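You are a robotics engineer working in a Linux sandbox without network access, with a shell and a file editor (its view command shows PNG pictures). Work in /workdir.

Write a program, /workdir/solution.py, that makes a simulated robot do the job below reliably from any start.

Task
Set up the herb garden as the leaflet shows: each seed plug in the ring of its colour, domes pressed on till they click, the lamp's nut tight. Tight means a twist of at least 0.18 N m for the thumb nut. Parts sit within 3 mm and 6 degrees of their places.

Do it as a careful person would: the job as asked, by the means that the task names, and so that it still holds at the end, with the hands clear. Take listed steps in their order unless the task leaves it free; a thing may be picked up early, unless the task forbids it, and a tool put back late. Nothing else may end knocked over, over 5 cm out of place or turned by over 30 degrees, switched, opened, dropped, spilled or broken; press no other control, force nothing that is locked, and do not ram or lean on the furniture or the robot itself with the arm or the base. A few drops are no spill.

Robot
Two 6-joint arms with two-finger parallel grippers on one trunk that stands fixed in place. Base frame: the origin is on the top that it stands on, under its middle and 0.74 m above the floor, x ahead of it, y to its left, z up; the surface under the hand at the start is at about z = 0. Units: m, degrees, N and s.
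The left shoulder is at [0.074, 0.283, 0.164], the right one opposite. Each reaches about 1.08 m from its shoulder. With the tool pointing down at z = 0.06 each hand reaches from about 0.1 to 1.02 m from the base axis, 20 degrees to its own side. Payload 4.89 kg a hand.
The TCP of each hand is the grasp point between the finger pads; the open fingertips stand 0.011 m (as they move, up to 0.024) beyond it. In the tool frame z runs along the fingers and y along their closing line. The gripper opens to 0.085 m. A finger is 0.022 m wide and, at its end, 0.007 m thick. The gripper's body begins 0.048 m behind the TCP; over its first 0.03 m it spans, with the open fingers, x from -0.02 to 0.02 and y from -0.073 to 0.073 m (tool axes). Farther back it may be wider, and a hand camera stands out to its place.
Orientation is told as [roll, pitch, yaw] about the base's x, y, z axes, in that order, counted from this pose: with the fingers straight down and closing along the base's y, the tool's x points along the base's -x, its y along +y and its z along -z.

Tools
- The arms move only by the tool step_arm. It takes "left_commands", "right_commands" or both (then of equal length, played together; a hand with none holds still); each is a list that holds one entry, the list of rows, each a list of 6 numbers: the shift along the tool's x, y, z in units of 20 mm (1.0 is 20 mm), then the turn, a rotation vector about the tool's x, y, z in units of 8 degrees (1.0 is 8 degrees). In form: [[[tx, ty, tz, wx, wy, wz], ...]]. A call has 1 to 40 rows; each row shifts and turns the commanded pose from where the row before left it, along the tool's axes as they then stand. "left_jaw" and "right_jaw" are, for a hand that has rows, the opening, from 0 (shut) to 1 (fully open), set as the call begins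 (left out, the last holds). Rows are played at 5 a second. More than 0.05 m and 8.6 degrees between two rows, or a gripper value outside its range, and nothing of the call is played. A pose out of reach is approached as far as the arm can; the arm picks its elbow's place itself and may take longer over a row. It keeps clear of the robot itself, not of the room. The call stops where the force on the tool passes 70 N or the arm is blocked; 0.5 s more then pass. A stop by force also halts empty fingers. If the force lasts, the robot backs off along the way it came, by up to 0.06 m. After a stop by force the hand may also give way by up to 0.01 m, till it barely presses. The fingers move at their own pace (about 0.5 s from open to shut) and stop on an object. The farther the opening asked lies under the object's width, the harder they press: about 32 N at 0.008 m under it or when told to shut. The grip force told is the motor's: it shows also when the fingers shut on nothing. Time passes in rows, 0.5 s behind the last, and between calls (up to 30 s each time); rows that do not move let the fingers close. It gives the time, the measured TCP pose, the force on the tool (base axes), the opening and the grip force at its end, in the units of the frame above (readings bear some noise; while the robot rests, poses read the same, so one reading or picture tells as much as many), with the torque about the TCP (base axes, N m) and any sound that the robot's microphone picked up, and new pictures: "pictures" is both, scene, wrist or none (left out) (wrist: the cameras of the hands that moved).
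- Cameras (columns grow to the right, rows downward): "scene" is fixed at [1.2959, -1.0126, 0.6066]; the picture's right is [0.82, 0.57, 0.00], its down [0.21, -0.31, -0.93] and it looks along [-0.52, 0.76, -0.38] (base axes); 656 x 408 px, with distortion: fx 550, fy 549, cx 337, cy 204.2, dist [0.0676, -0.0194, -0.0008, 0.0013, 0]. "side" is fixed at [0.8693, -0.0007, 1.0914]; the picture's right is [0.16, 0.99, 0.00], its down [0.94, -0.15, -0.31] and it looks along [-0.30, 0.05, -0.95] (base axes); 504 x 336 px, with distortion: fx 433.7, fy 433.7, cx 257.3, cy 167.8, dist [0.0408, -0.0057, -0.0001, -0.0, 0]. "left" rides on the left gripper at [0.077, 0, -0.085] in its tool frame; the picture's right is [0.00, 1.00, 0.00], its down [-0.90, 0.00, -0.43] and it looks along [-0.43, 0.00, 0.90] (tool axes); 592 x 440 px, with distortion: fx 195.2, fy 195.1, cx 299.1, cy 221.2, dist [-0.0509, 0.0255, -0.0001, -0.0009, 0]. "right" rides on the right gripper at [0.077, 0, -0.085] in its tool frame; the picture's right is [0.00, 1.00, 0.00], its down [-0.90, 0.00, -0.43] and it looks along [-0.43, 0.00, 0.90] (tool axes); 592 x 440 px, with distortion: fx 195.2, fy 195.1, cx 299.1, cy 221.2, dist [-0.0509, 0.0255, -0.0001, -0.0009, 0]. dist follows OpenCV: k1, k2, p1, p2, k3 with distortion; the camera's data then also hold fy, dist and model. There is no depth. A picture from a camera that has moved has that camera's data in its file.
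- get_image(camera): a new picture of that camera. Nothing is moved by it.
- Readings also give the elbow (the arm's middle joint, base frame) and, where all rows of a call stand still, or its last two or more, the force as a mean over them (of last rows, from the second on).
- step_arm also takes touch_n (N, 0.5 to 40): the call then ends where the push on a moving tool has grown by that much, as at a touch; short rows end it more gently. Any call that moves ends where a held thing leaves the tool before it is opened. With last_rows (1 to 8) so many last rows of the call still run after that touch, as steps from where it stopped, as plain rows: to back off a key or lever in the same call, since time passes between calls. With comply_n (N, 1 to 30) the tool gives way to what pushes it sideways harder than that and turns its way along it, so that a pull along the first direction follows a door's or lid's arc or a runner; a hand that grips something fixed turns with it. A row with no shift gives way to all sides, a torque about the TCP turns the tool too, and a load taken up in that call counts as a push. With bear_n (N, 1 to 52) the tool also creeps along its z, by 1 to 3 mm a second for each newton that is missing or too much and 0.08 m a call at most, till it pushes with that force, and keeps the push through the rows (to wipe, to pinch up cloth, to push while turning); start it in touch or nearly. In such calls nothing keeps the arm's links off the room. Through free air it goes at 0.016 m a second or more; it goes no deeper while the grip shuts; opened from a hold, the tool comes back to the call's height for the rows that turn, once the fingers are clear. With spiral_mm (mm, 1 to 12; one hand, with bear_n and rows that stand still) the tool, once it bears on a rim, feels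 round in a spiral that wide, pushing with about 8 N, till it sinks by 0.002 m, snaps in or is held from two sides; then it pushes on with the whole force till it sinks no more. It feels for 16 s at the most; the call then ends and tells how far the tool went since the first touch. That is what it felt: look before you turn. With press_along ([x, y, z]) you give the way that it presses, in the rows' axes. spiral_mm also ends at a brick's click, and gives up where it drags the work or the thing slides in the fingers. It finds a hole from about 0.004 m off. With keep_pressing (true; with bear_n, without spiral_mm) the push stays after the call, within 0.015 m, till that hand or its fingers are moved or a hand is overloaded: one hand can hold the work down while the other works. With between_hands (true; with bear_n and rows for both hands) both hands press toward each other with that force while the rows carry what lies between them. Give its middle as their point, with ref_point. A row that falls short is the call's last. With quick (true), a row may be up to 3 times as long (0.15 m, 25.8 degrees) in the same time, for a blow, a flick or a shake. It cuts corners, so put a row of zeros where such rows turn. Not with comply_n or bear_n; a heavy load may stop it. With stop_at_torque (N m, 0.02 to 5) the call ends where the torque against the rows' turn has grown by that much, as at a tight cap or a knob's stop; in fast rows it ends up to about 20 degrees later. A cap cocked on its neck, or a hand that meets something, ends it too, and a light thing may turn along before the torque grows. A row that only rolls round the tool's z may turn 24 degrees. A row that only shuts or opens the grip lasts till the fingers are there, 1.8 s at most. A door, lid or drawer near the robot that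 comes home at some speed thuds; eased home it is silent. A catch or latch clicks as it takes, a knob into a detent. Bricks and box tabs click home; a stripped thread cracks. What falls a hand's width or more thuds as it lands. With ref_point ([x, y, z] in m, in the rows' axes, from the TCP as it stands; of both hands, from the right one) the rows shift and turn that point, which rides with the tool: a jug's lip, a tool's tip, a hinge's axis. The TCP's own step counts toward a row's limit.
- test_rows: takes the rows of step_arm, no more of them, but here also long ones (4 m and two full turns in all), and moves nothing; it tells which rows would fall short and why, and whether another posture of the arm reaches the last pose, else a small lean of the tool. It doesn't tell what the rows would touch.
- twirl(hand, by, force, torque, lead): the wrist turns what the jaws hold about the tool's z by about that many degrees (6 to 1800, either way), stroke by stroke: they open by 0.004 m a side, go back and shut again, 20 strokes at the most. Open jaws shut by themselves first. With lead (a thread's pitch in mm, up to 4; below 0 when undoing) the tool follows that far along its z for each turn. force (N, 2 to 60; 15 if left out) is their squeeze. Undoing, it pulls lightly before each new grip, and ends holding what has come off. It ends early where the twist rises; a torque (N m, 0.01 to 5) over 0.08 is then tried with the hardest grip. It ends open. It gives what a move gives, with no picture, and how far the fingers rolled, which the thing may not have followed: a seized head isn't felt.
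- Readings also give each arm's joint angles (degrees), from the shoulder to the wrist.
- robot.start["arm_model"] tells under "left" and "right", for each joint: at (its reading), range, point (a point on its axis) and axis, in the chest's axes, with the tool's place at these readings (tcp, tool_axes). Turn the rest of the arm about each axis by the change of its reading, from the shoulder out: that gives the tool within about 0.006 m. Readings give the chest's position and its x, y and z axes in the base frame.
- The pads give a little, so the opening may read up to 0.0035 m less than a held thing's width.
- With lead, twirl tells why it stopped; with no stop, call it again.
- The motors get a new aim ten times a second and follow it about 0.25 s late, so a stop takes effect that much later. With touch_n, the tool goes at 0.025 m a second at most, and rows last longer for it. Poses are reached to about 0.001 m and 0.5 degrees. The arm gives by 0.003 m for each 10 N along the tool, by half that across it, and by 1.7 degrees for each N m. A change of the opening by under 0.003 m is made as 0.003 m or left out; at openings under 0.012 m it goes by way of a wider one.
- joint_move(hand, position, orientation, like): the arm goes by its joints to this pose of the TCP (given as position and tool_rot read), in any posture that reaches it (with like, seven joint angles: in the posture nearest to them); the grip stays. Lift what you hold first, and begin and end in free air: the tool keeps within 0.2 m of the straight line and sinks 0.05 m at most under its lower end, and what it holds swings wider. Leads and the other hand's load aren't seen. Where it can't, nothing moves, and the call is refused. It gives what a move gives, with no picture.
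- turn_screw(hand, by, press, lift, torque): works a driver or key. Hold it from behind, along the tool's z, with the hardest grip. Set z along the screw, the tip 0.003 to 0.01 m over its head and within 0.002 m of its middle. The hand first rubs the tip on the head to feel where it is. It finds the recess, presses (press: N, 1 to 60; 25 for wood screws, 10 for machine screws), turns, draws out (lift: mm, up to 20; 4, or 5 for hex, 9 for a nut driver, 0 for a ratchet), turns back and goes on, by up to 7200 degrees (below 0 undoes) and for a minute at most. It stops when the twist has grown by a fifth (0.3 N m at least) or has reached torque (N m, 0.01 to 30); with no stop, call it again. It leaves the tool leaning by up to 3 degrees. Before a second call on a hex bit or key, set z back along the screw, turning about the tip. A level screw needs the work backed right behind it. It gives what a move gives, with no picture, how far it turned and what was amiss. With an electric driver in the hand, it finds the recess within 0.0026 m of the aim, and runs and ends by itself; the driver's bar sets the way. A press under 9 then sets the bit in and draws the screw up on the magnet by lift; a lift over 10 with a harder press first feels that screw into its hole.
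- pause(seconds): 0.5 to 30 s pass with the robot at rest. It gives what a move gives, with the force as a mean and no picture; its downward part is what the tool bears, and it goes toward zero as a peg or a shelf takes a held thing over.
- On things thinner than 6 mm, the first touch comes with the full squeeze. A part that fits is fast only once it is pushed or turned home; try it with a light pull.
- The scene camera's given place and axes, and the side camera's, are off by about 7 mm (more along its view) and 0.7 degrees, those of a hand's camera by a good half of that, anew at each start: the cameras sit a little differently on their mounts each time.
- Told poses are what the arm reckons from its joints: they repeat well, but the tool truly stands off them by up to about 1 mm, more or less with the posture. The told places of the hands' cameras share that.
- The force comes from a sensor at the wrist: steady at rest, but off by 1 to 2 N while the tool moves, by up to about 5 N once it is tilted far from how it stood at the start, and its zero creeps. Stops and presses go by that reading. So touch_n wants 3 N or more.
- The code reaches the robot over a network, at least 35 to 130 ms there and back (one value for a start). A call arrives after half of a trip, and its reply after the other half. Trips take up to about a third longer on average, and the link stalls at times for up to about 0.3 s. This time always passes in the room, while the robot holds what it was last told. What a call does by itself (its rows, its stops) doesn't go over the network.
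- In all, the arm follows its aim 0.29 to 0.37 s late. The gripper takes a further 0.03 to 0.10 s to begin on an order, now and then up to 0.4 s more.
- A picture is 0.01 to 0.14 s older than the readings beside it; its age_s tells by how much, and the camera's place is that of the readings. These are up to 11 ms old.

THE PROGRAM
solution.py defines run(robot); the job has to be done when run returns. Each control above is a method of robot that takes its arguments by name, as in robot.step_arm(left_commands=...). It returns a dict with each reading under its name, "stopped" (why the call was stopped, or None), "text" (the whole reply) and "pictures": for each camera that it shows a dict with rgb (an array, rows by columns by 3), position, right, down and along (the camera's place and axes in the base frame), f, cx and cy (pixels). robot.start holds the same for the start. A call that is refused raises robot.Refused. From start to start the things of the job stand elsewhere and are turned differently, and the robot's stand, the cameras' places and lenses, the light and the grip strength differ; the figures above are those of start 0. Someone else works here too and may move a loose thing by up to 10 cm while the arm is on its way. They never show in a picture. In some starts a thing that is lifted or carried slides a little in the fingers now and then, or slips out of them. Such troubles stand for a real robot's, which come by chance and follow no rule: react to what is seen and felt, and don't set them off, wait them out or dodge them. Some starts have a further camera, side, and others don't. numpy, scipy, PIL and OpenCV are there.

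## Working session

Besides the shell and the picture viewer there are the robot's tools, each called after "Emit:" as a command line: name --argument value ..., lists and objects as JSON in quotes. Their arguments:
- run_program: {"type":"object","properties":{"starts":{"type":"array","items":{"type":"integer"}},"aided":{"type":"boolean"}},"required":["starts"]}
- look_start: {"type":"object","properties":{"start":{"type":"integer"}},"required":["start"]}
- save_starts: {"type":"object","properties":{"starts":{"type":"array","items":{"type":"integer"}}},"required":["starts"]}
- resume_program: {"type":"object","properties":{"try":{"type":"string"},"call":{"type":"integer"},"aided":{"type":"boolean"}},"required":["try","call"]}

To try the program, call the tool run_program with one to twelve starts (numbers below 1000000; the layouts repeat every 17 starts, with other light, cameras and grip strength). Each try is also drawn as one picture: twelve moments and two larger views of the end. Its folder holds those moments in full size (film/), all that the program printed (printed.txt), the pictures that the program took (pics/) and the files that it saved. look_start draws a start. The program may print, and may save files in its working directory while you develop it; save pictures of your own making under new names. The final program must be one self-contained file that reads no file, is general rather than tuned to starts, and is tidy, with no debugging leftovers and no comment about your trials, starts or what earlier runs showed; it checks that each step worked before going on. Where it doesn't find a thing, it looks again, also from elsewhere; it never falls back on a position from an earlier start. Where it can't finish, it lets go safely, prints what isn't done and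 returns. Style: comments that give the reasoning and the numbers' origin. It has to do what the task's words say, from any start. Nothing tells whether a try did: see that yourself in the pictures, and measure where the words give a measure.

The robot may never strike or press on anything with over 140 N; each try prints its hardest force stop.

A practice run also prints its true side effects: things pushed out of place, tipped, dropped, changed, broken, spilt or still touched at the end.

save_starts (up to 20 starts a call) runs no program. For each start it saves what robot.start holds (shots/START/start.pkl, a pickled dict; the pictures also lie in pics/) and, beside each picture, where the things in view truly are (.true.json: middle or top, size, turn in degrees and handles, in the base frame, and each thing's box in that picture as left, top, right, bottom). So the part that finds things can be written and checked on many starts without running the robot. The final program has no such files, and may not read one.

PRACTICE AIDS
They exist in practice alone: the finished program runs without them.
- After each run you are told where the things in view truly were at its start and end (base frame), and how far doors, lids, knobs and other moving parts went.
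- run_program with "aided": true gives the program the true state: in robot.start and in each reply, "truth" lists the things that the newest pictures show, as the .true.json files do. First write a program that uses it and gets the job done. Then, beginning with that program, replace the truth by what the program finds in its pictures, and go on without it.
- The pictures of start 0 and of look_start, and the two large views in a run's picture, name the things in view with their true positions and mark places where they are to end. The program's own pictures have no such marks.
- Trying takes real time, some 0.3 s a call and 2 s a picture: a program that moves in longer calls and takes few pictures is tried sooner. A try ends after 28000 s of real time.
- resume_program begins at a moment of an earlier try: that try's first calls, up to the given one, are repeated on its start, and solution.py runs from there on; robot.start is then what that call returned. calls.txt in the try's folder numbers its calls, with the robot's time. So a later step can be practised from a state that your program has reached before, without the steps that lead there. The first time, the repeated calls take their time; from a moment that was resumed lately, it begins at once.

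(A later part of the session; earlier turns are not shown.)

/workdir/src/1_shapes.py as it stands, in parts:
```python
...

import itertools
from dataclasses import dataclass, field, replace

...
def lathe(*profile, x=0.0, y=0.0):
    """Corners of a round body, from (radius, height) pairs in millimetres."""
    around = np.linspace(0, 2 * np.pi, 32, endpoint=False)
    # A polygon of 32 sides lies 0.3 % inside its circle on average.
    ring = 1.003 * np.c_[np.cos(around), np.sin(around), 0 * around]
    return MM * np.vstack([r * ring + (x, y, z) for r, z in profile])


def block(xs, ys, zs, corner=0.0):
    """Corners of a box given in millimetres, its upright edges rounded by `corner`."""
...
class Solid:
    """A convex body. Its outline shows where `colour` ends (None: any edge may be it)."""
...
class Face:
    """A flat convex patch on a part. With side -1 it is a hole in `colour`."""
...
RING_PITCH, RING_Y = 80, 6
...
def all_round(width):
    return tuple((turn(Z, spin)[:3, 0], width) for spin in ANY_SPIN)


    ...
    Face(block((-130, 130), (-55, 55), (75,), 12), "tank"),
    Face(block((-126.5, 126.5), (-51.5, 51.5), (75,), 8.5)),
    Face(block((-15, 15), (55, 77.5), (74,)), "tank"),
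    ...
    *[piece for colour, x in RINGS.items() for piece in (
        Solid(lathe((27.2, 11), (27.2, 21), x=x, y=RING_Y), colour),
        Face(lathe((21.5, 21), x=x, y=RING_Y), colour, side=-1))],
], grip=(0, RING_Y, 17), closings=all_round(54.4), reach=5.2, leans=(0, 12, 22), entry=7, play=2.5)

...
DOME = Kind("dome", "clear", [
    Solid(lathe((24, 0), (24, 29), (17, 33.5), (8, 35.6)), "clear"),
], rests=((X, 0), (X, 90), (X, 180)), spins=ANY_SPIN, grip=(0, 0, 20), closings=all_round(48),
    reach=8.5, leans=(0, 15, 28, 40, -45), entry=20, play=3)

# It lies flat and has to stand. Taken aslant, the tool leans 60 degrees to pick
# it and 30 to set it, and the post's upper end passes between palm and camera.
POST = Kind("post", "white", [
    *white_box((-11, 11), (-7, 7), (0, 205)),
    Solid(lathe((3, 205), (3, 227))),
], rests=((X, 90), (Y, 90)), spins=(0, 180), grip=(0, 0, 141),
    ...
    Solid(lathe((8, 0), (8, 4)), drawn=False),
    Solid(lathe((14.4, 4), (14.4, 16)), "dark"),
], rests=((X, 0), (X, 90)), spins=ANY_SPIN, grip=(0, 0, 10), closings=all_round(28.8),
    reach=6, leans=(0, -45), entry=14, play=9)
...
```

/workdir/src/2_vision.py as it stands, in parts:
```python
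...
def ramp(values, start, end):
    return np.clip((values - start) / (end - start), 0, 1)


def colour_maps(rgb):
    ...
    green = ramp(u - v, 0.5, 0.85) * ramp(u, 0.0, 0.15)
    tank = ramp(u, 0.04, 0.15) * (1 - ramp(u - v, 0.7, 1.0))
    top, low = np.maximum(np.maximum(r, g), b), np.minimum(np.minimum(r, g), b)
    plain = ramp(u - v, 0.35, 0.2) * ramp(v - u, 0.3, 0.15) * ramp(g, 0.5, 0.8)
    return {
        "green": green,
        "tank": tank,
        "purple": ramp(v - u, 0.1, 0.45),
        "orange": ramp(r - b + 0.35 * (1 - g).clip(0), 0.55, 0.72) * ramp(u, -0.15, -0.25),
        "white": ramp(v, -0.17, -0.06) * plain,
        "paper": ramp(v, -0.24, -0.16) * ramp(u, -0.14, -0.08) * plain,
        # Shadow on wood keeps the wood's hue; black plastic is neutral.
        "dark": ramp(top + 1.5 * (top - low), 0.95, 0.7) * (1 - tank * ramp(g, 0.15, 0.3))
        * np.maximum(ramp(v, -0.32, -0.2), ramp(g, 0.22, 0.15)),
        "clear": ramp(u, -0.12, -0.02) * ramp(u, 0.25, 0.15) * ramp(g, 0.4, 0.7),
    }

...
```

```bash
cd /workdir && cat dev/col2.py dev/base.py dev/e4.py dev/e5.py dev/e6.py
```

```text
from t0 import *
im=np.full((600,900,3),0,np.uint8)
for s in range(17):
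  st=pickle.load(open(f'../shots/{s}/start.pkl','rb'))
  for h in('left','right'):
    v=View(st['pictures'][h],Camera(),frame(st[h+'_position'],np.diag([-1.,1,-1])),.085)
    px=cv2.GaussianBlur(v.picture['rgb'].astype(np.float32),(0,0),.7)+4; r,g,b=px[::3,::3].reshape(-1,3).T
    wood=(abs(np.log(g/r)+.17)<.12)&(abs(np.log(b/g)+.28)<.11)&(g>70); n=px*(np.array([1.17,1,.76])/np.median(np.c_[r,g,b][wood],0))
    for t in json.load(open(f'../shots/{s}/pics/000_{h}.true.json'))['things']:
        if 'tray' in t['name'] and abs(t['centre'][1]-v.eye[1])<.3:
            G=np.mgrid[-.14:.14:.002,-.14:.14:.002].reshape(2,-1).T+t['centre'][:2]; P=np.c_[G,np.full(len(G),.02)]; P=P[v.shows(P)]; u=v.project(P).astype(int); c=n[u[:,1],u[:,0]]
            x=-np.log(c[:,2]/c[:,0]); y=c[:,1]; k=(x>0)&(x<1.79)&(y<1.49)&(c[:,0]>c[:,1]*1.05)
            im[(599-y[k]*400).astype(int),(x[k]*500).astype(int)]=np.clip(c[k]*190,0,255)
for x in np.arange(0,1.8,.2): cv2.putText(im,'%.1f'%x,(int(x*500),595),0,.4,(255,255,255))
for y in np.arange(.2,1.5,.2): cv2.putText(im,'%.1f'%y,(0,int(599-y*400)),0,.4,(255,255,255))
cv2.imwrite('../tmp/b.png',im[:,:,::-1])
import numpy as np, pickle, time
from scipy.spatial.transform import Rotation as Rot
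R0 = np.diag([-1.0, 1.0, -1.0])
def ori(yaw=0, pitch=0, roll=0):
    return Rot.from_euler('xyz', [roll, pitch, yaw], degrees=True).as_matrix() @ R0
def rpy(R):
    return Rot.from_matrix(R @ R0).as_euler('xyz', degrees=True)
def show(r, h):
    print('  t=%.1f'%r['t'], h, 'p', r[h+'_position'], 'rot', r[h+'_tool_rot'], 'F', r[h+'_ft_force'], 'M', r[h+'_moment'], 'w', r[h+'_width'], 'g', r[h+'_finger_force'], (r["stopped"] or "")[:90])
class Arm:
    def __init__(s, robot, h):
        s.robot, s.h = robot, h
        s.take(robot.start)
    def take(s, r):
        s.r = r
        s.p = np.array(r[s.h+'_position']); a = r[s.h+'_tool_rot']; s.R = ori(a[2], a[1], a[0])
    def rows(s, p, R, step=0.04, turn=8.0):
        rv = Rot.from_matrix(s.R.T @ R).as_rotvec()
        n = int(max(1, np.ceil(np.linalg.norm(p - s.p)/step), np.ceil(np.degrees(np.linalg.norm(rv))/turn)))
        out = []
        for i in range(n):
            Ri = s.R @ Rot.from_rotvec(rv*i/n).as_matrix()
            out.append([*(Ri.T @ (p - s.p)/n/0.02), *(np.degrees(rv)/n/8)])
        return [[float(v) for v in r] for r in out]
    def step(s, rows, jaw=None, **kw):
        a = {s.h+'_commands': [rows]}
        if jaw is not None: a[s.h+'_jaw'] = float(np.clip(jaw/0.085, 0, 1))
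        r = s.robot.step_arm(**a, **kw)
        s.take(r); show(r, s.h)
        extra = [l for l in r['text'].split('\n') if "joints allow" not in l and not l.startswith(("stopped in", 'left_','right_','chest','t:'))]
        if extra: print('    ', extra)
        return r
    def go(s, p=None, R=None, jaw=None, step=0.04, turn=8.0, still=0, **kw):
        p = s.p if p is None else np.array(p, float); R = s.R if R is None else R
        rows = s.rows(p, R, step, turn) + [[0.0]*6]*still
        while len(rows) > 40:
            s.step(rows[:40], jaw); rows = rows[40:]
        return s.step(rows, jaw, **kw)
    def snap(s):
        return s.robot.get_image(camera=s.h)
def things(r):
    d = {}
    for t in r['truth']: d.setdefault(t['name'], []).append(t)
    return d
def hold(a, n, th):
    th = np.radians(th); z = -(np.sin(th)*a + np.cos(th)*n); x = -np.cos(th)*a + np.sin(th)*n
    return np.column_stack([x, np.cross(z, x), z])
def run(robot):
    L, A = Arm(robot, 'left'), Arm(robot, 'right')
    Z = np.array([0, 0, 1.0])
    a = rz(88.85) @ [1, 0, 0]
    R = hold(a, Z, 60)
    c = np.array([0.5659, 0.303, 0.024]) + 0.028*a
    g = c - R[:, 2]*0.014
    L.go(g + [0, 0, 0.12], R, jaw=0.045, still=1)
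    L.go(g + [0, 0, 0.03], R, still=1, step=0.02); L.snap(); robot.get_image(camera='scene')
    L.go(g, R, step=0.003, touch_n=5)
    L.go(jaw=0, still=4); tr(L.snap(), 'post')
    L.go(L.p + [0, 0, 0.1], step=0.015, still=2); tr(L.snap(), 'post')
    n = rz(TA) @ [0, 1, 0]
    R2 = hold(Z, n, 60)
    def tcp(zf): return tk(0, 0.066, zf + 0.1415) + 0.002*n - R2[:, 2]*0.014
    L.go([0.55, 0.2, 0.30], R2, turn=5, step=0.02); 
    L.go(tcp(0.12), R2, still=2, step=0.025); tr(L.snap(), 'post')
    L.go(tcp(0.083), R2, still=2, step=0.01); tr(L.snap(), 'post', 'tank'); robot.get_image(camera='scene')
    L.go(tcp(0.0), R2, step=0.0025, touch_n=4); tr(L.snap(), 'post', 'tank')
    L.go(still=4, bear_n=6, press_along=[float(v) for v in L.R.T @ -Z]); tr(L.snap(), 'post', 'tank')
    L.go(still=4, bear_n=15, spiral_mm=3, press_along=[float(v) for v in L.R.T @ -Z]); tr(L.snap(), 'post', 'tank')
    L.go(jaw=0.045, still=3)
    L.go(L.p - 0.08*L.R[:, 2], step=0.02, still=2); tr(L.snap(), 'post', 'tank')
def run(robot):
    L, A = Arm(robot, 'left'), Arm(robot, 'right')
    print([t for t in robot.start['truth'] if 'leaf' in t['name']])
    L.go(jaw=0.045, still=3)
    L.go(L.p - 0.13*L.R[:, 2], step=0.02, still=2)
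    L.go([0.5, 0.2, 0.32], ori(-90))
    def lp(x, y, z): return np.array([0.465, 0.305, 0]) + rz(88.85) @ [x, y, z]
    L.go(lp(0, 0.0025, 0.15), ori(-1.15), jaw=0.055, still=1)
    L.go(lp(0, 0.0025, 0.065), ori(-1.15), step=0.02, still=1); L.snap()
    L.go(lp(0, 0.0025, 0.038), ori(-1.15), step=0.003, touch_n=5)
    L.go(jaw=0, still=4); tr(L.snap(), 'grow')
    L.go(L.p + [0, 0, 0.27], step=0.02, still=2); tr(L.snap(), 'grow')
    def at(z): return tk(0, 0.0665 - 0.031 + 0.0025, z)
    L.go(at(0.305), ori(TA - 90), step=0.025, turn=5, still=2); tr(L.snap(), 'grow', 'post')
    L.go(at(0.29), ori(TA - 90), step=0.01, still=2); tr(L.snap(), 'grow', 'post'); robot.get_image(camera='scene')
    L.go(at(0.235), ori(TA - 90), step=0.0025, touch_n=4); tr(L.snap(), 'grow', 'post')
    L.go(still=4, bear_n=6); tr(L.snap(), 'grow', 'post')
    L.go(jaw=0.055, still=3)
    L.go(L.p + [0, 0, 0.05], step=0.02, still=2); tr(L.snap(), 'grow', 'post')
    L.go([0.6, 0.3, 0.31], ori(-45))
    c = np.array([0.638, 0.401, 0])
    L.go(c + [0, 0, 0.08], ori(0), still=2); L.snap()
    L.go(c + [0, 0, 0.033], ori(0), step=0.003, touch_n=5)
    L.go(jaw=0, still=4); tr(L.snap(), 'nut')
    L.go(L.p + [0, 0, 0.27], step=0.025, still=2); tr(L.snap(), 'nut')
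    L.go(tk(0, 0.0665, 0.295), ori(TA - 90), step=0.025, still=2); tr(L.snap(), 'nut', 'post')
    L.go(tk(0, 0.0665, 0.26), ori(TA - 90), step=0.002, touch_n=4); tr(L.snap(), 'nut', 'post')
def run(robot):
    L, A = Arm(robot, 'left'), Arm(robot, 'right')
    L.go(L.p + [0, 0, 0.004])
    L.go([0.5088, -0.0222, 0.284], ori(TA - 90), still=2)
    L.go([0.5088, -0.0222, 0.27], ori(TA - 90), step=0.001, touch_n=4); tr(L.snap(), 'nut', 'post')
    L.go(still=3, bear_n=4); tr(L.snap(), 'nut', 'post')
    for i in range(5):
        r = robot.twirl(hand='left', by=1800 if i else 360, force=15, torque=0.25, lead=1.0)
        L.take(r); show(r, 'left'); print([l for l in r['text'].split('\n') if not l.startswith(('left_','right_','chest','t:'))])
        tr(L.snap(), 'nut', 'post', 'grow', 'tank')
        if r['stopped']: break
```

View /workdir/tmp/b.png

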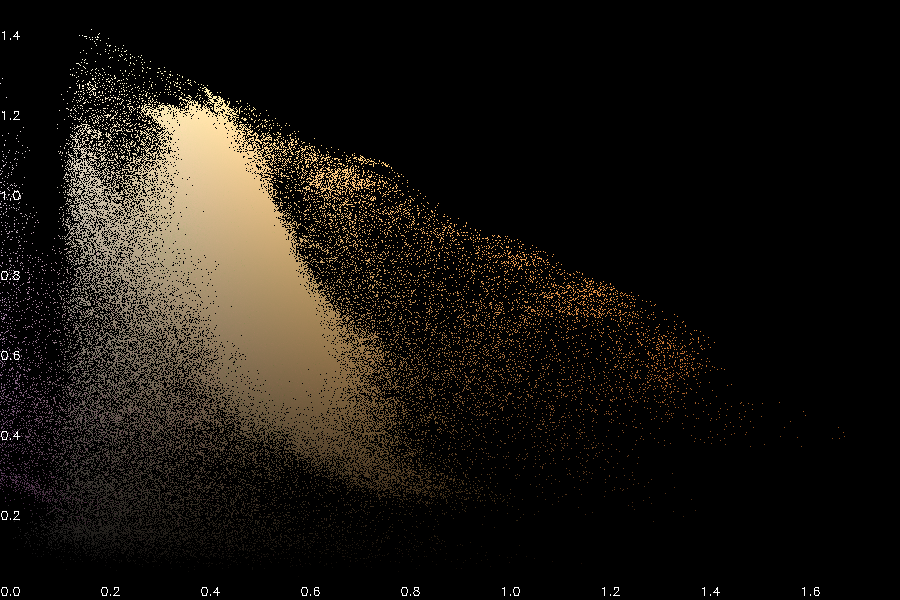

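View /workdir/start0/pics/000_side.png

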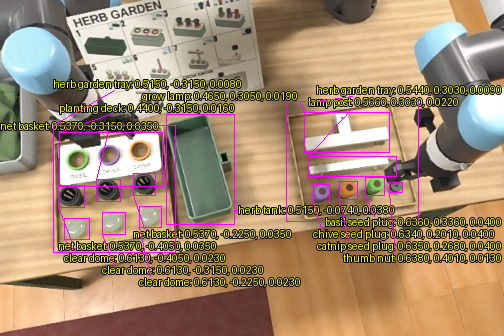

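View /workdir/start0/pics/000_scene.png

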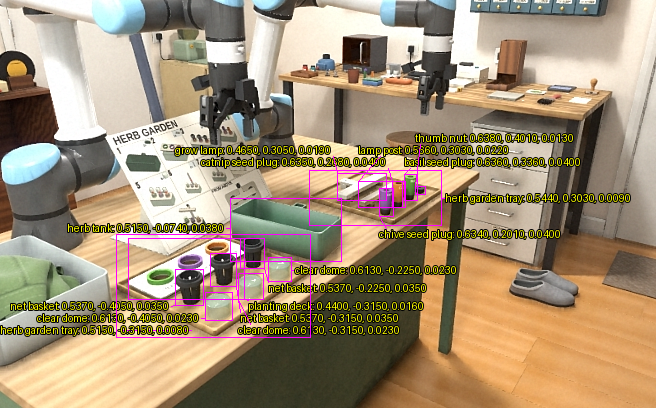

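```bash
cd /workdir && python3 - <<'E'
import re
p='src/1_shapes.py'; s=open(p).read()
s=s.replace("import itertools\n","import functools\nimport itertools\n")
s=s.replace("from scipy.spatial.transform import Rotation\n","from scipy.spatial.distance import cdist\nfrom scipy.spatial.transform import Rotation\n")
s=s.replace("Solid(lathe((24, 0), (24, 29), (17, 33.5), (8, 35.6)), \"clear\"),","Solid(lathe((23.2, 0), (23.2, 26)), \"clear\"),\n    Solid(lathe((24, 26), (24, 29), (17, 33.5), (8, 35.6)), \"clear\"),")
s=s.replace("closings=all_round(48),","closings=all_round(47),")
s=s.replace("Solid(lathe((27.2, 11), (27.2, 21), x=x, y=RING_Y), colour),","Solid(lathe((27, 11), (27, 21), x=x, y=RING_Y), colour),").replace("all_round(54.4)","all_round(54)")
s=s.replace("Face(block((-126.5, 126.5), (-51.5, 51.5), (75,), 8.5)),","Face(block((-125.9, 125.9), (-50.9, 50.9), (75,), 8.5)),")
s=s.replace("Solid(lathe((14.4, 4), (14.4, 16)), \"dark\"),","Solid(lathe((14.6, 4), (14.6, 16)), \"dark\"),").replace("all_round(28.8)","all_round(29)")
s=s.replace("Solid(lathe((3, 205), (3, 227))),","Solid(lathe((3, 205), (3, 227)), \"paper\"),")
s=s.replace("""# It lies flat and has to stand. Taken aslant, the tool leans 60 degrees to pick
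# it and 30 to set it, and the post's upper end passes between palm and camera.""","""# It lies flat and has to stand. Taken aslant, the tool leans 60 degrees to pick
# it and 30 to set it, and the post's upper end passes beside the palm.""")
open(p,'w').write(s)
p='src/2_vision.py'; s=open(p).read()
s=s.replace('''"orange": ramp(r - b + 0.35 * (1 - g).clip(0), 0.55, 0.72) * ramp(u, -0.15, -0.25),''','''# Wood grows redder in the shade; orange is redder still at any brightness.
        "orange": ramp(0.44 * g - u - v, 0.98, 1.1) * ramp(u, -0.15, -0.25) * ramp(g, 0.25, 0.35),''')
open(p,'w').write(s)
E
cd dev && python3 t3.py post,lamp,d0,d1 0.01; python3 - <<'E'
import pickle,numpy as np
st=pickle.load(open('/workdir/shots/0/start.pkl','rb')); print(st['arm_model']['right'])
import json
for i in (0,3,5,10): print([(t['name'],t['centre'],t['size'],t['yaw']) for t in json.load(open(f'/workdir/shots/{i}/pics/000_side.true.json'))['things'] if 'tray' in t['name'] or 'nut' in t['name']])
E
```

```text
post (563.8 189.8 22.0) yaw 178.9 tilt 90.0 [np.float64(0.72), np.float64(0.72), np.float64(0.97), np.float64(0.13), np.float64(0.83), np.float64(0.46)]
   piece 1 found 0.98 +x:-0.63(79) -x:+0.16(117) +y:+0.13(45) -y:-1.32(62)
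   piece 2 found 1.00 +x:-0.09(134) -x:-0.78(223) +z:+0.09(28) -z:+0.18(16)
   piece 3 found 0.28 
   piece 7 found 0.60 +x:-0.62(24) -x:-0.78(20)
lamp (433.9 305.7 5.0) yaw 88.9 tilt 0.0 [np.float64(0.96), np.float64(0.53), np.float64(0.97), np.float64(0.85), np.float64(0.96), np.float64(0.42)]
   piece 1 found 0.60 +y:-0.76(7) -y:+0.24(6) +z:-0.10(17)
   piece 2 found 0.67 +x:-1.30(6) -x:-0.99(5) +y:-1.48(26) -y:+0.20(62) +z:-0.78(78) -z:+0.28(17)
   piece 3 found 0.98 +x:-0.56(25) -x:-0.51(26) +y:+0.09(114) -y:-0.05(174) +z:+0.28(62)
   piece 5 found 0.98 +y:+0.06(80) -y:-0.52(19)
   piece 8 found 0.92 +z:+0.84(7)
   piece 9 found 0.89 +y:-0.93(14) -y:+0.11(40)
   piece 10 found 0.93 +x:+0.19(67) -x:+0.23(60) +y:-0.56(17)
   piece 15 found 1.00 +x:+0.14(9) -x:+0.13(9) +y:-0.04(6) -y:+0.06(9)
dome (612.7 -315.1 5.0) yaw 0.1 tilt 0.0 [np.float64(0.59), np.float64(0.54), np.float64(0.61), np.float64(0.67), np.float64(0.66)]
   piece 0 found 0.74 z0:-0.29(65) z4:-1.14(9) z8:+0.08(9) z12:-0.60(6) z16:-0.40(10) z20:-0.05(8) z24:+0.59(8) z28:+1.23(62)
   piece 1 found 1.00 z28:-0.13(204) z32:+0.18(13)
dome (612.8 -224.9 5.0) yaw -0.0 tilt 0.0 [np.float64(0.4), np.float64(0.27), np.float64(0.65), np.float64(0.64), np.float64(0.52), np.float64(0.47), np.float64(0.6), np.float64(0.77)]
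   piece 0 found 0.74 z0:-0.13(73) z4:-0.44(6) z12:-0.56(7) z16:-0.52(7) z20:-0.39(6) z24:+0.77(7) z28:+1.47(26)
   piece 1 found 0.96 z28:-0.20(108) z32:+1.26(19)
{'at': [6.28, -3.08, 0.0, 99.66, 96.6, 90.0, 6.3], 'range': [[-170.0, 170.0], [-95.0, 112.0], [0.0, 0.0], [2.0, 164.0], [-66.0, 273.0], [-170.0, 170.0], [-175.0, 175.0]], 'point': [[0.06, -0.42, 0.0], [0.0449, -0.2828, 0.0], [0.0449, -0.2828, 0.0], [0.0365, -0.4155, 0.4244], [0.4236, -0.3729, 0.3795], [0.4097, -0.2467, 0.3795], [0.5092, -0.2358, 0.2795]], 'axis': [[0.0, 0.0, 1.0], [-0.1094, 0.994, 0.0], [0.0, 0.0, 0.0], [-0.1094, 0.994, 0.0], [0.1094, -0.994, 0.0], [-0.994, -0.1094, -0.0003], [0.0003, 0.0001, -1.0]], 'slides': [False, False, False, False, False, False, False], 'tcp': [0.5092, -0.2357, 0.1375], 'tool_axes': [[-1.0, 0.0004, -0.0003], [0.0004, 1.0, 0.0001], [0.0003, 0.0001, -1.0]]}
[('thumb nut', [0.638, 0.401, 0.013], [0.029, 0.029, 0.016], 89.0), ('herb garden tray', [0.515, -0.315, 0.008], [0.29, 0.29, 0.016], 90.0), ('herb garden tray', [0.544, 0.303, 0.009], [0.29, 0.29, 0.017], 89.0)]
[('thumb nut', [0.619, 0.309, 0.013], [0.029, 0.029, 0.016], 89.0), ('herb garden tray', [0.51, -0.428, 0.008], [0.29, 0.29, 0.016], 92.0), ('herb garden tray', [0.525, 0.211, 0.009], [0.29, 0.29, 0.017], 89.0)]
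[('thumb nut', [0.634, 0.327, 0.013], [0.029, 0.029, 0.016], 90.0), ('herb garden tray', [0.542, 0.227, 0.009], [0.29, 0.29, 0.017], 90.0), ('herb garden tray', [0.508, -0.43, 0.008], [0.29, 0.29, 0.016], 92.0)]
[('thumb nut', [0.629, 0.303, 0.013], [0.029, 0.029, 0.016], 87.0), ('herb garden tray', [0.516, -0.409, 0.008], [0.29, 0.29, 0.016], 85.0), ('herb garden tray', [0.532, 0.208, 0.009], [0.29, 0.29, 0.017], 87.0)]
```

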